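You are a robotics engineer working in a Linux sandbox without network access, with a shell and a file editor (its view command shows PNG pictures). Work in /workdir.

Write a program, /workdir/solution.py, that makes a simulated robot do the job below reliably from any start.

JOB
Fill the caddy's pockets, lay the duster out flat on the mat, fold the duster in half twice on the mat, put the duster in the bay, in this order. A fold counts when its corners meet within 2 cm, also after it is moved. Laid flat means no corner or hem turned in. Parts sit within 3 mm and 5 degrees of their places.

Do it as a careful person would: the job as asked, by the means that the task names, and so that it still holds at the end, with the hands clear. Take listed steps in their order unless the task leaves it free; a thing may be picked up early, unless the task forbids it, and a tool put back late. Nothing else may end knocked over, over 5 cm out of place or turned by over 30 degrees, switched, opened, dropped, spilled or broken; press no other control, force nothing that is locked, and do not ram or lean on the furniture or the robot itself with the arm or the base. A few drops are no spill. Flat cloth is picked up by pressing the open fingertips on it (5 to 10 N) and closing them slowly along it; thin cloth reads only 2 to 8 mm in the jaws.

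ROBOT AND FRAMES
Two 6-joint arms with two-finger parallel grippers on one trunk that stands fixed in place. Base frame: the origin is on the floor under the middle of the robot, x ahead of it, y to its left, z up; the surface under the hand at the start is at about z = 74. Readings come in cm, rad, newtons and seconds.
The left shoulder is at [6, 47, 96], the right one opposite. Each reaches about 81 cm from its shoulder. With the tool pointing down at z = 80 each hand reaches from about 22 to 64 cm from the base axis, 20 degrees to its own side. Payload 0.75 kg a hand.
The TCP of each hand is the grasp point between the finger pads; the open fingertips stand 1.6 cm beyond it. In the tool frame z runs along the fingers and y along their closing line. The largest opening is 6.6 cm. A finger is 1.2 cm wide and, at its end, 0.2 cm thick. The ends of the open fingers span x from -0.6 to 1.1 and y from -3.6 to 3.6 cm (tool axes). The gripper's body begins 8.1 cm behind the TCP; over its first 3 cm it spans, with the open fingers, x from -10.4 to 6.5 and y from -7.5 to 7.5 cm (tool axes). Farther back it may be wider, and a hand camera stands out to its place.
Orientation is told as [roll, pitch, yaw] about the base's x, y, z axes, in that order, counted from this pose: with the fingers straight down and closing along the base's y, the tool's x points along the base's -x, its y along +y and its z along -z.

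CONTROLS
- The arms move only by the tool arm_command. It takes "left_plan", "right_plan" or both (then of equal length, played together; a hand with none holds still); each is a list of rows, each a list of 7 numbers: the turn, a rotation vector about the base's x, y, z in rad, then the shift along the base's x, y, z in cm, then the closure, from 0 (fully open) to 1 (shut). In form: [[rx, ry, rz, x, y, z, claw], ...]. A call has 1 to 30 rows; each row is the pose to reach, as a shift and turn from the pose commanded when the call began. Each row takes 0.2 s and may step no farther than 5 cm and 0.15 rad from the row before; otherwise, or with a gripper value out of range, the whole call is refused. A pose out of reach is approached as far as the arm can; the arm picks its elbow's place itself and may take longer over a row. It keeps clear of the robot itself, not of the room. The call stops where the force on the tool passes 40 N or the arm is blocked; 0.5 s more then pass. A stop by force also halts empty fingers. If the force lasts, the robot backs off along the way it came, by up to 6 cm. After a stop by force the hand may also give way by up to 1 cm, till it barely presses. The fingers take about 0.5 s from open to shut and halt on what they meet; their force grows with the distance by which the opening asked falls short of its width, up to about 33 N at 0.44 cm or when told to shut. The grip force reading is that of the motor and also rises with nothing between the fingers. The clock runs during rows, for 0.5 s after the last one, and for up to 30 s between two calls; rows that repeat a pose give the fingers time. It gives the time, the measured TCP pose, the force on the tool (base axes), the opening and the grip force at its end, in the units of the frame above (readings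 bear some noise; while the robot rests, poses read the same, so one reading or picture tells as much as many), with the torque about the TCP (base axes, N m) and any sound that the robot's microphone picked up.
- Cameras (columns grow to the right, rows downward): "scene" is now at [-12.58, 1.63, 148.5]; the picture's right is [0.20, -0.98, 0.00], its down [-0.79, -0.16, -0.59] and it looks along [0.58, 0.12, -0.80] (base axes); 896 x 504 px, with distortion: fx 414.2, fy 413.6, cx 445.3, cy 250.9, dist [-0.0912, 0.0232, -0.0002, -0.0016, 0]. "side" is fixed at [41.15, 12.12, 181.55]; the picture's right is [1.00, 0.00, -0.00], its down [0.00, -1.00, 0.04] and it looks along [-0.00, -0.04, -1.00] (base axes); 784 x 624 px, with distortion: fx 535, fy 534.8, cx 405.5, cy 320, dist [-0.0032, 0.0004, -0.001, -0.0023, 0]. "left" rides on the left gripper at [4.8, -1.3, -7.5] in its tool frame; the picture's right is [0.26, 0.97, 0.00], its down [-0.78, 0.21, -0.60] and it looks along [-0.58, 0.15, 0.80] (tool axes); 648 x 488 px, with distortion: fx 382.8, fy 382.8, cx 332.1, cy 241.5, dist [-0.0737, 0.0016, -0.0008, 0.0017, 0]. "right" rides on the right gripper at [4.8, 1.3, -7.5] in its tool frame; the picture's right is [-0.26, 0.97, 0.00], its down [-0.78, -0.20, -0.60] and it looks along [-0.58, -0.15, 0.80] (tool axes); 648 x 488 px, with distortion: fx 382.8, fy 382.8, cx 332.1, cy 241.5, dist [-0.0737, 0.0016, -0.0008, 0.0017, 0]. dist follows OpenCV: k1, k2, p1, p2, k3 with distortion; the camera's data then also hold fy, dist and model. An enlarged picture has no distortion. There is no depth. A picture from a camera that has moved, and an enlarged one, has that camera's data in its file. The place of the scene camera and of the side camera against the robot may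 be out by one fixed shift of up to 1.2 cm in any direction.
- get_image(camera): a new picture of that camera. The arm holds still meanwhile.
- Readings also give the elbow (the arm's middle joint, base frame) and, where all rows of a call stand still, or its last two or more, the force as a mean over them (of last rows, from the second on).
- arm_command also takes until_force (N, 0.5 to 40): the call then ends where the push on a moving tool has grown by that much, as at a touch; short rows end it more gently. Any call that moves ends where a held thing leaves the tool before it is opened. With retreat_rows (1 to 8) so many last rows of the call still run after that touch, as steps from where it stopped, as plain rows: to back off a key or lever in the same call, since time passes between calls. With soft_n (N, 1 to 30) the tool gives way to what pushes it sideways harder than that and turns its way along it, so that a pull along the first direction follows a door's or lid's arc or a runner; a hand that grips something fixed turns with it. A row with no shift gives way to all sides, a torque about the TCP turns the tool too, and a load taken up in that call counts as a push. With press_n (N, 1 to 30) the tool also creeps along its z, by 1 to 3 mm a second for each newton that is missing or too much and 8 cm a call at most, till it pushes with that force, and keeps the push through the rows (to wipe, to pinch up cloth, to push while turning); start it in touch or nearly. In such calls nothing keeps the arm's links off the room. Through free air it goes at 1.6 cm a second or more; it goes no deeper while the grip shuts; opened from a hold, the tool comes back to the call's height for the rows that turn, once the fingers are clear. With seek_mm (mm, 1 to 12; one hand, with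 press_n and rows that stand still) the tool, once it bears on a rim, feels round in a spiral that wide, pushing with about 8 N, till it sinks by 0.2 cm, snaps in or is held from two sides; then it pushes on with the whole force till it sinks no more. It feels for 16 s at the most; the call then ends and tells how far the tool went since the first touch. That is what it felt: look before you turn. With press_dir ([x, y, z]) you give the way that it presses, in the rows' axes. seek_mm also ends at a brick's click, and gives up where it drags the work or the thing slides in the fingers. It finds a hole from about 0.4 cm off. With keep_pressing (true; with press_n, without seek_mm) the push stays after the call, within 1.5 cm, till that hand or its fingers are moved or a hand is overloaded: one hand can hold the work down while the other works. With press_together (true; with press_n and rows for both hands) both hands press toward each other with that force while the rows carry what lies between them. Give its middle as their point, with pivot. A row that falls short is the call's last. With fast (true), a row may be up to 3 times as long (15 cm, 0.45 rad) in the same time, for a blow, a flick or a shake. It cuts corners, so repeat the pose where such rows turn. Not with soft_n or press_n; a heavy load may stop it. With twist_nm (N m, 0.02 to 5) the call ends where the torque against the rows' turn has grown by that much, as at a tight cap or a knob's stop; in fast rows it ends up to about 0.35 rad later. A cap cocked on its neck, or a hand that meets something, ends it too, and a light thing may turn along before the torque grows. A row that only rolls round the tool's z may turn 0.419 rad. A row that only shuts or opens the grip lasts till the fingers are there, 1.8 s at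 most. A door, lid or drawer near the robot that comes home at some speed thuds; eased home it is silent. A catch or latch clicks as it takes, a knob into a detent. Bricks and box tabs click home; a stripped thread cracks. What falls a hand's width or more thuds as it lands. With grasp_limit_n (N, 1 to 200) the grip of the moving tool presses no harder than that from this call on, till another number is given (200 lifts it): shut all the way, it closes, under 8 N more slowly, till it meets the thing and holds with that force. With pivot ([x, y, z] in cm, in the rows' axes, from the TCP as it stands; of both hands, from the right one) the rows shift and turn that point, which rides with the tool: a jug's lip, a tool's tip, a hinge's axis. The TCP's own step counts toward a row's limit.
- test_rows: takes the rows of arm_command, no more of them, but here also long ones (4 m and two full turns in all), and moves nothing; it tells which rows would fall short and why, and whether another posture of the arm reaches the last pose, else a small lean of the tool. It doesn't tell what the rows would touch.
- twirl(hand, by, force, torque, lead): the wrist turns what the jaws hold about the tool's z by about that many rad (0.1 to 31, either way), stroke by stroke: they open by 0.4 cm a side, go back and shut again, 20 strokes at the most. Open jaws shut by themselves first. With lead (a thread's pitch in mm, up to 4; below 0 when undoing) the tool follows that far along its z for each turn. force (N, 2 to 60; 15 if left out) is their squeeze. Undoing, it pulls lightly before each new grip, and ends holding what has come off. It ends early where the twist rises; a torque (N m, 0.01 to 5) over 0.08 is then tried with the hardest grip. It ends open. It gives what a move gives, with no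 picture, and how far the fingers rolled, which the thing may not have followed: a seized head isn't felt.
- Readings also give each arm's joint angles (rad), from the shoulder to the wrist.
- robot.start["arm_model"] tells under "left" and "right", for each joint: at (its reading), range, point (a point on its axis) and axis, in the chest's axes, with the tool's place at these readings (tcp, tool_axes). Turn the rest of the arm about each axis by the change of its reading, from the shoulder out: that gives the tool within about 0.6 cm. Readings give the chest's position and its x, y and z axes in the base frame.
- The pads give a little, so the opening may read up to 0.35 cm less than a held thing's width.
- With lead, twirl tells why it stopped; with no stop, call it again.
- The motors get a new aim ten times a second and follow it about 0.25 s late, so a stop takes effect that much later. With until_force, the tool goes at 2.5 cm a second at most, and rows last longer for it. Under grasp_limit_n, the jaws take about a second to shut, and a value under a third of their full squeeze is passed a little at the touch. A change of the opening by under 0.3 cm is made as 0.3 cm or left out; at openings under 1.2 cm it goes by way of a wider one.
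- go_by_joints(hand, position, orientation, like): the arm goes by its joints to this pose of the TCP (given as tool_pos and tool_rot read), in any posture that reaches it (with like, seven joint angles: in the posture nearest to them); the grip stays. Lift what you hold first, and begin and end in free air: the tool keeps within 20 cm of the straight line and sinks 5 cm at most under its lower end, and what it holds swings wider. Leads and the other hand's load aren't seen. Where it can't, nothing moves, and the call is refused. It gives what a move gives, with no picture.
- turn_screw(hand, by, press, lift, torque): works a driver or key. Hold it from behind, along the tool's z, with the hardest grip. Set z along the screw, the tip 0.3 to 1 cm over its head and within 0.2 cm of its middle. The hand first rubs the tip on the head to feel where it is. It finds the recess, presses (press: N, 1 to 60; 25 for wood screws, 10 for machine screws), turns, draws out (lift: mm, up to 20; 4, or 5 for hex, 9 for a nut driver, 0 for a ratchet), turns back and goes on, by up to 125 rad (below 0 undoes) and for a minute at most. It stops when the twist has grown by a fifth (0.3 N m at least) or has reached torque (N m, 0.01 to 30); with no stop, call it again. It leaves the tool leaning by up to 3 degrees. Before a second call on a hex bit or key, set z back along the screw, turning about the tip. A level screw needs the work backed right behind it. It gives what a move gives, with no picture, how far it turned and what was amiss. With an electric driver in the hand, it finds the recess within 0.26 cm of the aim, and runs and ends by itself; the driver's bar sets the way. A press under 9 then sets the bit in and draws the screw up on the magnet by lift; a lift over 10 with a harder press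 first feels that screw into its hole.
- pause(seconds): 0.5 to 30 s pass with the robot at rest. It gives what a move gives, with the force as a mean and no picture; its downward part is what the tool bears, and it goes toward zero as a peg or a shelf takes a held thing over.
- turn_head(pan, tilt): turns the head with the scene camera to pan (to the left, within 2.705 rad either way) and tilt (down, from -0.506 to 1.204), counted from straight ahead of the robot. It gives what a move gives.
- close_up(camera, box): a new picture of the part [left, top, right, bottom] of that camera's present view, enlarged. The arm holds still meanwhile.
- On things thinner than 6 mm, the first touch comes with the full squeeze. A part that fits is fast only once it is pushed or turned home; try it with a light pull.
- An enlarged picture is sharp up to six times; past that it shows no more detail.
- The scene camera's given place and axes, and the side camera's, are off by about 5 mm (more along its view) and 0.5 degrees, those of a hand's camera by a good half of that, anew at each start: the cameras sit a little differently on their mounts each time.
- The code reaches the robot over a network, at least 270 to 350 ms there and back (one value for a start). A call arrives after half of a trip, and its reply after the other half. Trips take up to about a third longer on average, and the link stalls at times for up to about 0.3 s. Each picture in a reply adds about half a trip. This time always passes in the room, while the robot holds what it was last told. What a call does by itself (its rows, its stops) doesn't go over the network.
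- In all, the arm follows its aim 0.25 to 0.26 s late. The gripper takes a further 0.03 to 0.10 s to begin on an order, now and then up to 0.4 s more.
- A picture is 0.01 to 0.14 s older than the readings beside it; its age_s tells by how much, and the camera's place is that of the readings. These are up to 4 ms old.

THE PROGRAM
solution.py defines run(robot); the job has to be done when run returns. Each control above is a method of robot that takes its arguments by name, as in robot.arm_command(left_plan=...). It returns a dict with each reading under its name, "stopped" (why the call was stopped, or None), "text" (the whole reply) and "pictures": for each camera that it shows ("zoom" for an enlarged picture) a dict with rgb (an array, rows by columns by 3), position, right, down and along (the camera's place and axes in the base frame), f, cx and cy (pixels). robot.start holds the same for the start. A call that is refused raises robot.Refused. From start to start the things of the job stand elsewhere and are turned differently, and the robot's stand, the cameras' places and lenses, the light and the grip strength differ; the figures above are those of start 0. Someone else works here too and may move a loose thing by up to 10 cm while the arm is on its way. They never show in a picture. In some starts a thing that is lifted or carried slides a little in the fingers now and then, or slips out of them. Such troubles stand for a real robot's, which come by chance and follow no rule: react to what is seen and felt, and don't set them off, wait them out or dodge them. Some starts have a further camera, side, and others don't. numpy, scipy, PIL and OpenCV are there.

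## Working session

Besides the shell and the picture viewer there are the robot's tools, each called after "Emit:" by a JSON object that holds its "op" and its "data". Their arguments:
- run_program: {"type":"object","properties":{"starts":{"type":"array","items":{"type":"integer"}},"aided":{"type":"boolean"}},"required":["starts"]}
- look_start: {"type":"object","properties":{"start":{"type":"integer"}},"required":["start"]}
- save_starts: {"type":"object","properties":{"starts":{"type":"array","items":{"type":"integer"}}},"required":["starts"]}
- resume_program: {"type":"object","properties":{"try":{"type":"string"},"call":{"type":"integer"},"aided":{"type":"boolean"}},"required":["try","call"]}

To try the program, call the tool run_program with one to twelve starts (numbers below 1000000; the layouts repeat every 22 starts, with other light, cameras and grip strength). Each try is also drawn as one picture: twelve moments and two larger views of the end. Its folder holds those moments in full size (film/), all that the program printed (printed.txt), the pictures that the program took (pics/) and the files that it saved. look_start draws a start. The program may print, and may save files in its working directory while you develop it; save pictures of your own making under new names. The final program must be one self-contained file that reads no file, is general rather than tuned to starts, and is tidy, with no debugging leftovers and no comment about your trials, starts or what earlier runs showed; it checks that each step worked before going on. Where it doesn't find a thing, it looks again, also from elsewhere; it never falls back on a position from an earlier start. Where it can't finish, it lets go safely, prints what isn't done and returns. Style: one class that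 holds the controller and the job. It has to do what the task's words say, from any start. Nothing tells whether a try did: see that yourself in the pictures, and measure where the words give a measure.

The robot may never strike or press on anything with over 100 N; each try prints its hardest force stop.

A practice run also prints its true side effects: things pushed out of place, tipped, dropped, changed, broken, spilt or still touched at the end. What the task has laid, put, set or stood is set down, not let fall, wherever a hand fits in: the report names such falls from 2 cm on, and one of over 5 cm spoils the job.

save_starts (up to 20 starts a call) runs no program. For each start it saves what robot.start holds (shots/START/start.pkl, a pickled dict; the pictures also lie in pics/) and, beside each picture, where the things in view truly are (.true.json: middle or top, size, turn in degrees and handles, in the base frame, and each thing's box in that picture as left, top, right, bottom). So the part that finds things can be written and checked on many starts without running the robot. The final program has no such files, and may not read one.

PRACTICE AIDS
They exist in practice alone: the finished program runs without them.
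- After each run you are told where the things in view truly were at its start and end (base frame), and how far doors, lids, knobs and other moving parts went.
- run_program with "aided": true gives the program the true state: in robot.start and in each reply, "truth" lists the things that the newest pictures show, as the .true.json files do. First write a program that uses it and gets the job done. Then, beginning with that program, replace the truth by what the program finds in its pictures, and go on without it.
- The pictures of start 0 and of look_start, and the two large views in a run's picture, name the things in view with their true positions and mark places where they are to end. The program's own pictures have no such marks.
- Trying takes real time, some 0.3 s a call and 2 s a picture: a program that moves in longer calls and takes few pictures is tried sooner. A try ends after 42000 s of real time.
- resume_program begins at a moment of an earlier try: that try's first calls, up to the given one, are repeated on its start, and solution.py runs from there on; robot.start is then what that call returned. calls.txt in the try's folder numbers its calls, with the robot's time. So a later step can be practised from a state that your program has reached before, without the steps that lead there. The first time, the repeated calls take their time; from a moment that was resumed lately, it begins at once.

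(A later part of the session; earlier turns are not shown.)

```bash
cd /workdir; cat src/b_cloth.py; cat src/a_geom.py
```

```text
# ---------------------------------------------------------------- the duster

CLOTH = 29.3
TIME_LIMIT = 3000.0
OUTLINE_STEP = 0.25
WAYS_TO_REACH = sorted(product(np.arange(0, 0.8, 0.075), np.arange(0, 1.1, 0.06), (0, 0.1, 0.25)),
                       key=lambda way: np.dot(way, [0.45, 1, 3]))
CORNER_WEIGHTS = [4.0, 0.8, -0.9, -3.0, -2.0, 1.9, -3.2]


def yellowness(view):
    red, green, blue = np.moveaxis(colours(view).smooth, -1, 0)
    return (np.minimum(red, green) - blue - 1.5 * np.maximum(0.68 * red - green, 0)) / (red + green + blue + 25)


def find_duster(view, region, height=0.2):
    """The largest yellow patch within these corners, as an even, counter-clockwise outline at this height."""
    score = yellowness(view)
    inside = np.zeros(score.shape, np.uint8)
    rim = np.linspace(region, np.roll(region, -1, 0), 12, axis=1).reshape(-1, 2)
    cv2.fillPoly(inside, [project(view, at_height(rim, 1.0)).astype(np.int32)], 1)
    labels, count = ndimage.label((score > 0.095) & (inside > 0))
    if not count:
        return None
    patch = labels == np.bincount(labels[labels > 0]).argmax()
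    mask = ndimage.binary_dilation(patch, iterations=4) & (score > 0.45 * np.median(score[patch]))
    pixels = max(cv2.findContours(mask.astype(np.uint8), cv2.RETR_EXTERNAL, cv2.CHAIN_APPROX_NONE)[0], key=len)[:, 0]
    spots = ndimage.gaussian_filter1d(on_level(view, pixels, height)[:, :2], 1.5, axis=0, mode="wrap")
    area = cv2.contourArea(spots.astype(np.float32), True)
    if abs(area) < 60:
        return None
    spots = np.vstack([spots, spots[:1]])[::int(np.sign(area))]
    run = np.r_[0, np.cumsum(norm(np.diff(spots, axis=0)))]
    outline = np.stack([np.interp(np.arange(0, run[-1], OUTLINE_STEP), run, row) for row in spots.T], -1)
    moments = cv2.moments(outline.astype(np.float32))
    return Bag(outline=outline, area=abs(area), view=view, whole=bool(in_picture(view, pixels).all()),
               shape=fit_shape(outline), centre=np.array([moments["m10"], moments["m01"]]) / moments["m00"])


def depth_in(outline, points):
    """How far plane points lie inside an outline; below zero outside."""
    flat = np.reshape(points, (-1, 2))
    distances = cdist(flat, outline)
    nearest = distances.argmin(1)
    inward = across(np.roll(outline, -2, 0) - np.roll(outline, 2, 0))[nearest]
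    return (distances.min(1) * np.sign(np.sum((flat - outline[nearest]) * inward, -1))).reshape(np.shape(points)[:-1])


def bends(outline, reach):
    """How far the outline turns left at each point, between chords of this length."""
    steps = int(round(reach / OUTLINE_STEP))
    before, after = outline - np.roll(outline, steps, 0), np.roll(outline, -steps, 0) - outline
    return np.arctan2(np.sum(across(before) * after, -1), np.sum(before * after, -1))


def bulge(outline, first, last):
    """How far the outline strays from its chord between two of its points."""
    run = np.roll(outline, -first, 0)[:(last - first) % len(outline) + 1]
    return float(np.abs((run - run[0]) @ across(unit(run[-1] - run[0]))).max())


def cloth_near(duster, spot, radius, step):
    """Pixels of the cloth round a spot, clear of its outline."""
    offsets = np.mgrid[-radius:radius:step, -radius:radius:step].reshape(2, -1).T
    points = spot + offsets[norm(offsets) < radius]
    depth = depth_in(duster.outline, points)
    return project(duster.view, at_height(points[depth >= min(0.35, depth.max())], 0.2))


def lightness(view):
    smooth = colours(view).smooth
    return cv2.GaussianBlur(np.log(smooth[..., 0] + smooth[..., 1] + 10), (0, 0), 0.6)


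def outline_tips(duster, laid):
    """The points of the outline, each with the odds that it is one of the duster's own corners.

    A corner is crisp and evenly lit, and lies far from where the duster was last held. The end of
    a fold is blunt, has a grey sheen, or has an inner edge running into it.
    """
    outline, light = duster.outline, lightness(duster.view)
    slope, yellow = np.hypot(*np.gradient(light)), yellowness(duster.view)
    whole = cloth_near(duster, duster.centre, 20, 0.7)
    plain_slope, plain_yellow = (np.median(sample(image, whole, 0)) for image in (slope, yellow))
    trailing = np.zeros(len(outline)) if laid is None else cdist(outline, np.linspace(*laid, 30)).min(1)
    fine, middle = bends(outline, 0.5), bends(outline, 2.0)
    sharp = bends(outline, 0.75) + middle
    tips = []
    for index in np.nonzero((sharp == ndimage.maximum_filter1d(sharp, 19, mode="wrap")) & (middle > 0.5))[0]:
        close, wide = (cloth_near(duster, outline[index], radius, 0.2) for radius in (2.0, 4.0))
        rough = np.ptp(np.percentile(sample(light, wide, 0), [3, 97]))
        signs = [min(fine[index], 1.3), min(middle[index], 1.6),
                 np.log(np.percentile(sample(slope, close, 0), 97) / plain_slope + 0.01),
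                 1 - np.percentile(sample(yellow, close, 0), 5) / plain_yellow, rough,
                 trailing[index] / max(trailing.max(), 1), 1]
        tips.append(Bag(index=int(index), spot=outline[index], rough=rough, signs=signs,
                        odds=float(1 / (1 + np.exp(-np.dot(CORNER_WEIGHTS, signs))))))
    return tips


def pair_merit(duster, a, b):
    """What a pass from two tips is worth: most when they are the ends of one hem."""
    length = norm(a.spot - b.spot)
    strays = min(bulge(duster.outline, a.index, b.index), bulge(duster.outline, b.index, a.index))
    hem = np.exp(-(strays / 2.0) ** 2) * min(length / 27, 1) ** 2 * (length < CLOTH + 2)
    both, neither = a.odds * b.odds, (1 - a.odds) * (1 - b.odds)
    return (both * (0.85 + 0.15 * hem if length < CLOTH + 2 else 0.55)
            + (1 - both - neither) * (0.3 + 0.4 * hem) + neither * 0.15)


def fit_rectangle(outline):
    """The rectangle that follows most of an outline."""
    centre, size, angle = cv2.minAreaRect(outline.astype(np.float32))
    yaw = wrap(np.radians(angle), np.pi / 2)
    size = size if abs(wrap(np.radians(angle), np.pi)) <= np.pi / 4 else size[::-1]
    a = least_squares(lambda a: (np.abs((outline - a[:2]) @ about_z(a[4])[:2, :2]) - a[2:4]).max(1),
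                      np.r_[centre, np.array(size) / 2, yaw], loss="soft_l1", f_scale=0.15).x
    return Bag(centre=a[:2], size=2 * a[2:4], yaw=a[4])


def fit_side(outline, start, end):
    """The line, as a point and a direction, that the outline follows midway between these two points."""
    along = (outline - start) @ unit(end - start) / norm(end - start)
    aside = (outline - start) @ across(unit(end - start))
    near = (np.abs(along - 0.5) < 0.34) & (np.abs(aside) < 4)
    if near.sum() >= 8:
        line = least_squares(lambda a: a[0] + a[1] * along[near] - aside[near], [0, 0], loss="soft_l1", f_scale=0.15).x
        start, end = np.array([start, end]) + np.cumsum(line)[:, None] * across(unit(end - start))
    return start, unit(end - start)


def fit_shape(outline):
    """The four straight sides of an outline. Corners run far left, near left, near right, far right."""
    shape = fit_rectangle(outline)
    box = square(shape.centre, shape.size / 2, shape.yaw)
    lines = [fit_side(outline, *ends) for ends in zip(box, np.roll(box, -1, 0))]
    shape.corners = np.array([a + u * np.linalg.lstsq(np.stack([u, -v], 1), b - a, rcond=None)[0][0]
                              for (a, u), (b, v) in zip(lines[-1:] + lines[:-1], lines)])
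    sides = np.roll(shape.corners, -1, 0) - shape.corners
    shape.sides, shape.blunt = norm(sides), cdist(shape.corners, outline).min(1)
    shape.skew = float(np.abs(np.sum(unit(sides) * unit(np.roll(sides, 1, 0)), 1)).max())
    shape.stray = float(np.abs(np.min([(outline - a) @ across(u) for a, u in lines], 0)).max())
    return shape


def has_shape(shape, depth, width, within):
    """Whether a shape is a whole rectangle of about this size along x and along y."""
    errors = np.r_[shape.sides - [depth, width, depth, width], shape.blunt, shape.stray, 7 * shape.skew]
    return bool(np.abs(errors).max() < within)


def is_strip(shape):
    return has_shape(shape, CLOTH / 2, CLOTH, 1.8)


def is_packet(shape):
    return has_shape(shape, CLOTH / 2 + 0.5, CLOTH / 2, 2.6)


def bisector(shape, corner):
    """The way from a corner into the shape."""
    return unit(unit(np.roll(shape.corners, -corner, 0)[[1, -1]] - shape.corners[corner]).sum(0))


def standing_corner(duster, shape):
    """Which corner of an otherwise open duster stands up, as its shaded face shows, or None."""
    if np.abs(shape.sides - CLOTH).max() > 1.6 or np.sort(shape.blunt)[1] > 1.15:
        return None
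    light = lightness(duster.view)
    plain = np.median(sample(light, cloth_near(duster, duster.centre, 20, 0.7), 0))
    for corner in np.argsort(-shape.blunt):
        near = cloth_near(duster, shape.corners[corner] + (shape.blunt[corner] + 0.8) * bisector(shape, corner), 2.6, 0.15)
        if 1.15 <= shape.blunt[corner] < 3.2 and np.percentile(sample(light, near, 0), 2) < plain - 0.08:
            return int(corner)
    return None
"""Fill the service caddy, then lay the duster flat, fold it twice and stow it in the bay.

Lengths are in cm and angles in rad. All places are told in a table frame: the base frame as the
scene camera sees it once that camera has been levelled on the cutting mat. Each arm is calibrated
into the same frame from its hand camera's pictures of the mat.
"""
from collections import Counter
from functools import lru_cache, partial
from itertools import chain, permutations, product
from operator import attrgetter, itemgetter
from types import SimpleNamespace as Bag

import cv2
import numpy as np
from scipy import ndimage
from scipy.optimize import least_squares
from scipy.spatial.distance import cdist
from scipy.spatial.transform import Rotation

LEFT, RIGHT = "left", "right"
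SIDE = {LEFT: 1.0, RIGHT: -1.0}
UP = np.array([0.0, 0.0, 1.0])
TABLE = 74.0
DOWNWARD = np.diag([-1.0, 1.0, -1.0])
FULL_GAP = 6.59
TIP = np.array([0.3, 0.0, 1.65])
HAND_CAMERA = np.array([4.8, 0.0, -7.5])
ROW_TIME = 0.2
MAT_HALF, MAT_CELL = 18.5, 37.0 / 8.5


# ---------------------------------------------------------------- geometry

def turn(vector):
    return cv2.Rodrigues(np.asarray(vector, float))[0]


def turn_of(matrix):
    return Rotation.from_matrix(matrix).as_rotvec()


def about_y(angle):
    c, s = np.cos(angle), np.sin(angle)
    return np.array([[c, 0, s], [0, 1, 0], [-s, 0, c]])


def about_z(angle):
    c, s = np.cos(angle), np.sin(angle)
    return np.array([[c, -s, 0], [s, c, 0], [0, 0, 1]])


def wrap(angle, period=2 * np.pi):
    return (angle + period / 2) % period - period / 2


def norm(vectors):
    return np.linalg.norm(vectors, axis=-1)


def unit(vectors):
    vectors = np.asarray(vectors, float)
    return vectors / np.maximum(norm(vectors), 1e-9)[..., None]


def heading(vector):
    return float(np.arctan2(vector[1], vector[0]))


def toward(angle):
    return np.array([np.cos(angle), np.sin(angle)])


def across(vectors):
    """The plane vectors turned a quarter to the left."""
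    vectors = np.asarray(vectors, float)
    return np.stack([-vectors[..., 1], vectors[..., 0]], -1)


def at_height(points, height):
    """The plane points raised to this height over the table."""
    points = np.asarray(points, float)[..., :2]
    return np.concatenate([points, np.broadcast_to(TABLE + height, points.shape[:-1])[..., None]], -1)


def square(centre, half, yaw=0.0):
    """Corners of a rectangle, counter-clockwise from the one at +x, +y."""
    return np.asarray(centre)[:2] + (np.array([[1, 1], [-1, 1], [-1, -1], [1, -1]]) * half) @ about_z(yaw)[:2, :2].T


def level(vector):
    return np.r_[vector[:2], 0.0]


def tool_axes(yaw, lean=0.0, roll=0.0):
    """A tool that faces yaw and closes across it, with its fingers leaning forward and rolled to the left."""
    return about_z(yaw) @ turn([roll, 0, 0]) @ about_y(np.pi - lean)


# ---------------------------------------------------------------- kinematics

def arm_shape(model, chest, side):
    """Link lengths of an arm, with room for the errors that the calibration finds."""
    point, tcp = np.array(model["point"]), np.array(model["tcp"])
    upper = point[3] - point[1]
    slope = np.arctan2(upper[:2] @ toward(-side * model["at"][0]), upper[2])
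    return Bag(side=side, shoulder=point[1] + chest, upper=norm(upper), crank=slope - model["at"][1],
               fore=norm(point[5] - point[3]), hand=norm(tcp - point[5]),
               limits=np.delete(np.array(model["range"]), 2, 0), errors=np.zeros(15))


def forward(arm, q):
    swing, elbow = about_z(-arm.side * q[0]), q[1] + q[2]
    axes = swing @ about_y(elbow) @ about_z(-arm.side * q[3]) @ about_y(q[4]) @ about_z(-arm.side * q[5])
    wrist = (arm.upper * about_y(q[1] + arm.crank) + arm.fore * about_y(elbow))[:, 2]
    return arm.shoulder + swing @ wrist + arm.hand * axes[:, 2], axes


def inverse(arm, place, axes, spare=1e-3):
    """Joint angles with the elbow up and the wrist bent down; a stretched arm if out of reach."""
    wrist = place - arm.hand * axes[:, 2] - arm.shoulder
    span = min(norm(wrist), arm.upper + arm.fore - spare)
    slope = np.arctan2(norm(wrist[:2]), wrist[2])
    up = np.arccos(np.clip((arm.upper ** 2 + span ** 2 - arm.fore ** 2) / (2 * arm.upper * span), -1, 1))
    down = np.arccos(np.clip((arm.fore ** 2 + span ** 2 - arm.upper ** 2) / (2 * arm.fore * span), -1, 1))
    rest = (about_z(heading(wrist)) @ about_y(slope + down)).T @ axes
    return np.array([-arm.side * heading(wrist), slope - up - arm.crank, up + down + arm.crank,
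                     -arm.side * np.arctan2(rest[1, 2], rest[0, 2]), np.arccos(np.clip(rest[2, 2], -1, 1)),
                     -arm.side * np.arctan2(rest[2, 1], -rest[2, 0])])


def true_pose(arm, place, axes, errors=None):
    """Where the tool really is when the motors read this pose."""
    errors = arm.errors if errors is None else errors
    place, axes = forward(arm, inverse(arm, place, axes) + errors[:6])
    return place + errors[6:9], axes


def motor_pose(arm, place, axes):
    """What the motors must read for the tool to be really at this pose, or as near as the arm reaches."""
    q = inverse(arm, place - arm.errors[6:9], axes, 0.9) - arm.errors[:6]
    return forward(arm, np.clip(q, arm.limits[:, 0] + 0.03, arm.limits[:, 1] - 0.03))


def reaches(arm, place, axes, spare=1.2, twist=1.9):
    """Whether the arm takes this pose clear of its limits and of a straight wrist."""
    place = place - arm.errors[6:9]
    if norm(place - arm.hand * axes[:, 2] - arm.shoulder) > arm.upper + arm.fore - spare:
        return False
    q = inverse(arm, place, axes) - arm.errors[:6]
    inside = np.all(q > arm.limits[:, 0] + 0.12) and np.all(q < arm.limits[:, 1] - [0.12, 0.06, 0.12, 0.12, 0.12, 0.12])
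    return bool(inside and q[4] > 0.25 and abs(q[3]) < twist)


def rows_between(arms, starts, ends, stride, twist, least):
    """Even steps from one (place, axes, gap) of each hand to another, none longer than given.

    The tools go straight, and turn the way that their joints can follow.
    """
    angles = {hand: [inverse(arms[hand], *pose[:2]) for pose in (starts[hand], ends[hand])] for hand in starts}

    def between(hand, part):
        (place, _, gap), (q, end_q) = starts[hand], angles[hand]
        return (place + part * (ends[hand][0] - place), forward(arms[hand], q + part * (end_q - q))[1],
                gap + part * (ends[hand][2] - gap))

    count = least
    for hand in starts:
        axes = [between(hand, part)[1] for part in np.linspace(0, 1, 7)]
        swing = 6 * max(norm(turn_of(after @ before.T)) for before, after in zip(axes, axes[1:]))
        count = max(count, norm(ends[hand][0] - starts[hand][0]) / stride, swing / twist)
    count = int(np.ceil(count - 1e-6))
    return [{hand: between(hand, part) for hand in starts} for part in np.arange(1, count + 1) / count]


def run_up(arm, place, axes):
    """Waypoints down to a pose that leave each joint running one fixed way, so that its friction repeats."""
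    q = inverse(arm, place, axes)
    rise = inverse(arm, place + 1.5 * UP, axes) - q
    return [forward(arm, q + np.where(rise > -1e-3, 1, -1) * np.maximum(np.abs(rise), 0.022)), (), (place, axes)]


@lru_cache(None)
def hull_of(gap):
    """Points on the gripper's outside in the tool frame; the first eight are the finger ends."""
    points = []
    for z in (1.65, 0.8, *np.arange(0.0, -7.1, -1.0)):
        half, thick = min(0.6 + 0.27 * (1.7 - z), 2.4), min(0.25 + 0.52 * (1.7 - z), 4.0)
        points += [[0.3 + x, side * (gap / 2 + y), z] for x in np.linspace(-half, half, 2 if z > 0 else 4)
                   for side in (-1, 1) for y in np.linspace(0, thick, 2 if z > -2 else 3)]
    blocks = [((-2, -0.5, 1, 2.5), np.linspace(-7.5, 7.5, 11), (-8, -11)),
              ((3.7, 5.1, 6.5), np.linspace(-2.7, 2.7, 5), (-5.6, -7.1, -8.6)),
              (np.linspace(-12, -3.5, 7), np.linspace(-3, 3, 5), (-8, -11.5, -15)),
              ((-4, 0, 4), (-4, 0, 4), (-15, -20, -23))]
    return np.array(points + [[x, y, z] for xs, ys, zs in blocks for x in xs for y in ys for z in zs], float)


def body(place, axes, gap):
    return place + hull_of(gap) @ axes.T


def tip_offset(axes):
    """From the TCP to the point midway between the fingertips' lowest edges."""
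    return axes @ (TIP + [0.6 * np.clip(-axes[2, 0] / 0.2, -1, 1), 0, 0])


def tip_pose(spot, axes):
    return spot - tip_offset(axes), axes


# ---------------------------------------------------------------- cameras

def view_of(picture):
    u, _, vt = np.linalg.svd(np.stack([picture["right"], picture["down"], picture["along"]], 1))
    return Bag(rgb=picture["rgb"], axes=u @ vt, place=np.array(picture["position"], float),
               focal=np.array([picture["f"], picture.get("fy", picture["f"])], float),
               centre=np.array([picture["cx"], picture["cy"]], float),
               dist=np.array(picture.get("dist", np.zeros(5)), float), maps={})


def posed(view, place, axes):
    return Bag(**{**vars(view), "place": place, "axes": axes})


def nudged(view, change, pivot):
    """The view turned by change[:3] about the pivot, then shifted by change[3:]."""
    rotation = turn(change[:3])
    return posed(view, pivot + rotation @ (view.place - pivot) + change[3:], rotation @ view.axes)


def project(view, points):
    local = (np.asarray(points, float) - view.place) @ view.axes
    x, y = np.moveaxis(local[..., :2] / np.maximum(local[..., 2:], 1e-3), -1, 0)
    k1, k2, p1, p2, k3 = view.dist
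    r2 = np.minimum(x * x + y * y, 2.5)
    gain = 1 + r2 * (k1 + r2 * (k2 + r2 * k3))
    bent = [x * gain + 2 * p1 * x * y + p2 * (r2 + 2 * x * x), y * gain + p1 * (r2 + 2 * y * y) + 2 * p2 * x * y]
    return np.stack(bent, -1) * view.focal + view.centre


def rays(view, pixels):
    plain = (np.asarray(pixels, float) - view.centre) / view.focal
    if view.dist.any() and plain.size:
        plain = cv2.undistortPoints(plain.reshape(-1, 1, 2), np.eye(3), view.dist).reshape(plain.shape)
    return np.concatenate([plain, np.ones(plain.shape[:-1] + (1,))], -1) @ view.axes.T


def on_level(view, pixels, height=0.0):
    """Where the pixels' rays meet the level plane at this height over the table."""
    ray = rays(view, pixels)
    return view.place + ray * ((TABLE + height - view.place[2]) / np.minimum(ray[..., 2], -0.02))[..., None]


def in_picture(view, pixels, margin=3):
    size = np.array(view.rgb.shape[1::-1])
    return np.all((pixels > margin) & (pixels < size - 1 - margin), -1)


def sample(image, pixels, outside=np.nan):
    flat = np.asarray(pixels, np.float32).reshape(-1, 2)
    grid = np.concatenate([flat, np.zeros((1000 - len(flat) % 1000, 2), np.float32)]).reshape(-1, 1000, 2)
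    values = cv2.remap(image.astype(np.float32, copy=False), grid, None, cv2.INTER_LINEAR,
                       borderMode=cv2.BORDER_CONSTANT, borderValue=(outside,) * 4)
    return values.reshape((-1,) + image.shape[2:])[:len(flat)].reshape(np.shape(pixels)[:-1] + image.shape[2:])


def colours(view):
    """Smoothed, white-balanced colour, hue (degrees), saturation and value of a view, and its plainest masks."""
    if not view.maps:
        smooth = cv2.GaussianBlur(view.rgb.astype(np.float32), (0, 0), 0.8)
        sparse = smooth[::6, ::6].reshape(-1, 3)
        greys = sparse[(np.ptp(sparse, axis=1) < 0.2 * sparse.max(1)) & (sparse.max(1) > 70)]
        if len(greys) > 200:
            smooth /= np.median(greys / greys.mean(1, keepdims=True), 0)
        hue, sat, val = cv2.split(cv2.cvtColor(smooth, cv2.COLOR_RGB2HSV))
        view.maps.update(smooth=smooth, hue=hue, sat=sat, val=val,
                         green=(hue > 115) & (hue < 180) & (sat > 0.3) & (val > 35),
                         pale=(sat < 0.2) & (val > 95))
    return Bag(**view.maps)


def peak_offsets(score, steps, least, weight=1.0):
    """For each row of scores, the place of its best peak between the steps, and whether it has one."""
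    score = np.nan_to_num(score)
    peaks = (score == ndimage.maximum_filter1d(score, 3, 1)) & (score > least)
    rating = (score * weight * peaks)[:, 1:-1]
    best = rating.argmax(1) + 1
    before, top, after = (score[np.arange(len(best)), best + k] for k in (-1, 0, 1))
    shift = 0.5 * (before - after) / np.minimum(before - 2 * top + after, -1e-6)
    return steps[best] + np.clip(shift, -1, 1) * (steps[1] - steps[0]), rating.max(1) > 0


def profiles(view, image, points, tangents, steps):
    """Cuts through the image across model edges: their pixels, normals (to the left) and values."""
    pixels = project(view, points)
    along = unit(project(view, points + 0.05 * tangents) - pixels)
    normals = -across(along)
    cuts = pixels[:, None] + steps[None, :, None] * normals[:, None]
    return pixels, normals, np.mean([sample(image, cuts + k * along[:, None]) for k in (-1.5, 0, 1.5)], 0)


def misfit(view, match):
    return np.sum((project(view, match.points) - match.pixels) * match.normals, -1)


# ---------------------------------------------------------------- the mat

def mat_lines(mat):
    """Points on the mat's grid lines and on its rim, their tangents, and which lie on the grid."""
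    run = np.arange(-17.0, 17.1, 0.85)
    free = run[np.abs(wrap(run, MAT_CELL)) > 0.4]
    lines = [(k * MAT_CELL, free, side) for k in range(-4, 5) for side in (0, 1)]
    lines += [(MAT_HALF, run, side) for side in range(4)]
    points, tangents, grid = [], [], []
    for offset, stops, side in lines:
        out = toward(mat.yaw + side * np.pi / 2)
        points.append(at_height(mat.centre + offset * out - stops[:, None] * across(out), 0.0))
        tangents.append(np.tile(np.r_[-across(out), 0], (len(stops), 1)))
        grid.append(np.full(len(stops), offset < MAT_HALF))
    return np.vstack(points), np.vstack(tangents), np.concatenate(grid)


def match_mat(view, mat, reach):
    points, tangents, grid = mat_lines(mat)
    seen = in_picture(view, project(view, points)) & ((points - view.place) @ view.axes[:, 2] > 3)
    maps, steps = colours(view), np.arange(-reach - 3, reach + 3.1, 0.5)
    pixels, normals, cut = profiles(view, np.dstack([maps.smooth[..., 0], maps.green]),
                                    points[seen], tangents[seen], steps)
    red, green = cut[..., 0], cut[..., 1]
    inner, middle, outer = red[:, :-12], red[:, 6:-6], red[:, 12:]
    line = (middle - (inner + outer) / 2) * (middle > np.maximum(inner, outer)) * (green[:, 12:] > 0.9)
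    rim = (red[:, 8:-4] - red[:, 4:-8]) / 4 * (green[:, 12:] < 0.1)
    offsets, good = peak_offsets(np.where(grid[seen, None], line, rim) * (green[:, :-12] > 0.9), steps[6:-6], 3.5)
    return Bag(points=points[seen][good], normals=normals[good],
               pixels=(pixels + offsets[:, None] * normals)[good])


def mat_votes(view, stride):
    """Sparse pixels that show mat (+1) or bare table (-1)."""
    maps = colours(view)
    green = cv2.morphologyEx(maps.green.astype(np.uint8), cv2.MORPH_OPEN, np.ones((5, 5), np.uint8))
    votes = (green * 1.0 - maps.pale)[::stride, ::stride]
    rows, columns = np.nonzero(votes)
    return np.stack([columns, rows], -1) * float(stride), votes[rows, columns]


def mat_overlap(spots, votes, centre, yaw, softness):
    local = (spots[:, :2] - centre) @ about_z(yaw)[:2, :2]
    wrong = np.minimum((MAT_HALF - np.abs(local).max(1)) * votes, 0)
    return np.sqrt(np.log1p((wrong / softness) ** 2))


def find_mat(view):
    """The mat's centre and yaw as this view shows them, or None."""
    pixels, votes = mat_votes(view, 3)
    spots = on_level(view, pixels)
    near = norm(spots[:, :2]) < 110
    if np.sum(votes[near] > 0) < 150:
        return None
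    guess = np.r_[np.median(spots[near & (votes > 0), :2], 0), 0.0]
    near &= norm(spots[:, :2] - guess[:2]) < 36
    fits = []
    for guess[2] in (-0.5, 0.0, 0.5):
        fit = least_squares(lambda a: mat_overlap(spots[near], votes[near], a[:2], a[2], 2.0), guess)
        fits.append(least_squares(lambda a: mat_overlap(spots[near], votes[near], a[:2], a[2], 0.4), fit.x))
    best = min(fits, key=lambda fit: fit.cost).x
    return Bag(centre=best[:2], yaw=wrap(best[2], np.pi / 2))


def align_to_mat(view, mat, pivot, rough):
    """The view moved till it agrees with the mat, with the edge matches that bear it out, or None."""
    if rough:
        pixels, votes = mat_votes(view, 8)
        change = np.zeros(6)
        for softness in (1.0, 0.3):
            change = least_squares(lambda a: np.r_[
                mat_overlap(on_level(nudged(view, a, pivot), pixels), votes, mat.centre, mat.yaw, softness),
                a[:3] / 0.03, a[3:] / 0.2], change, max_nfev=25).x
        view = nudged(view, change, pivot)
    for reach in (13, 6, 3):
        match = match_mat(view, mat, reach)
        if len(match.points) < 80:
            return None
        fit = least_squares(lambda a: np.r_[misfit(nudged(view, a, pivot), match), 3 * a[:3], 0.1 * a[3:]],
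                            np.zeros(6), loss="cauchy", f_scale=reach / 6)
        view = nudged(view, fit.x, pivot)
    good = np.abs(misfit(view, match)) < 0.7
    if good.mean() < 0.7 or good.sum() < 80:
        return None
    return view, Bag(**{key: value[good] for key, value in vars(match).items()})


def hand_view(arm, shot, errors=None):
    """A hand camera's picture with the place that the camera really had."""
    errors = arm.errors if errors is None else errors
    place, axes = true_pose(arm, *shot.reading, errors)
    mount = shot.reading[1].T @ (shot.view.place - shot.reading[0]) + errors[9:12]
    return posed(shot.view, place + axes @ mount, axes @ turn(errors[12:]) @ shot.reading[1].T @ shot.view.axes)
```

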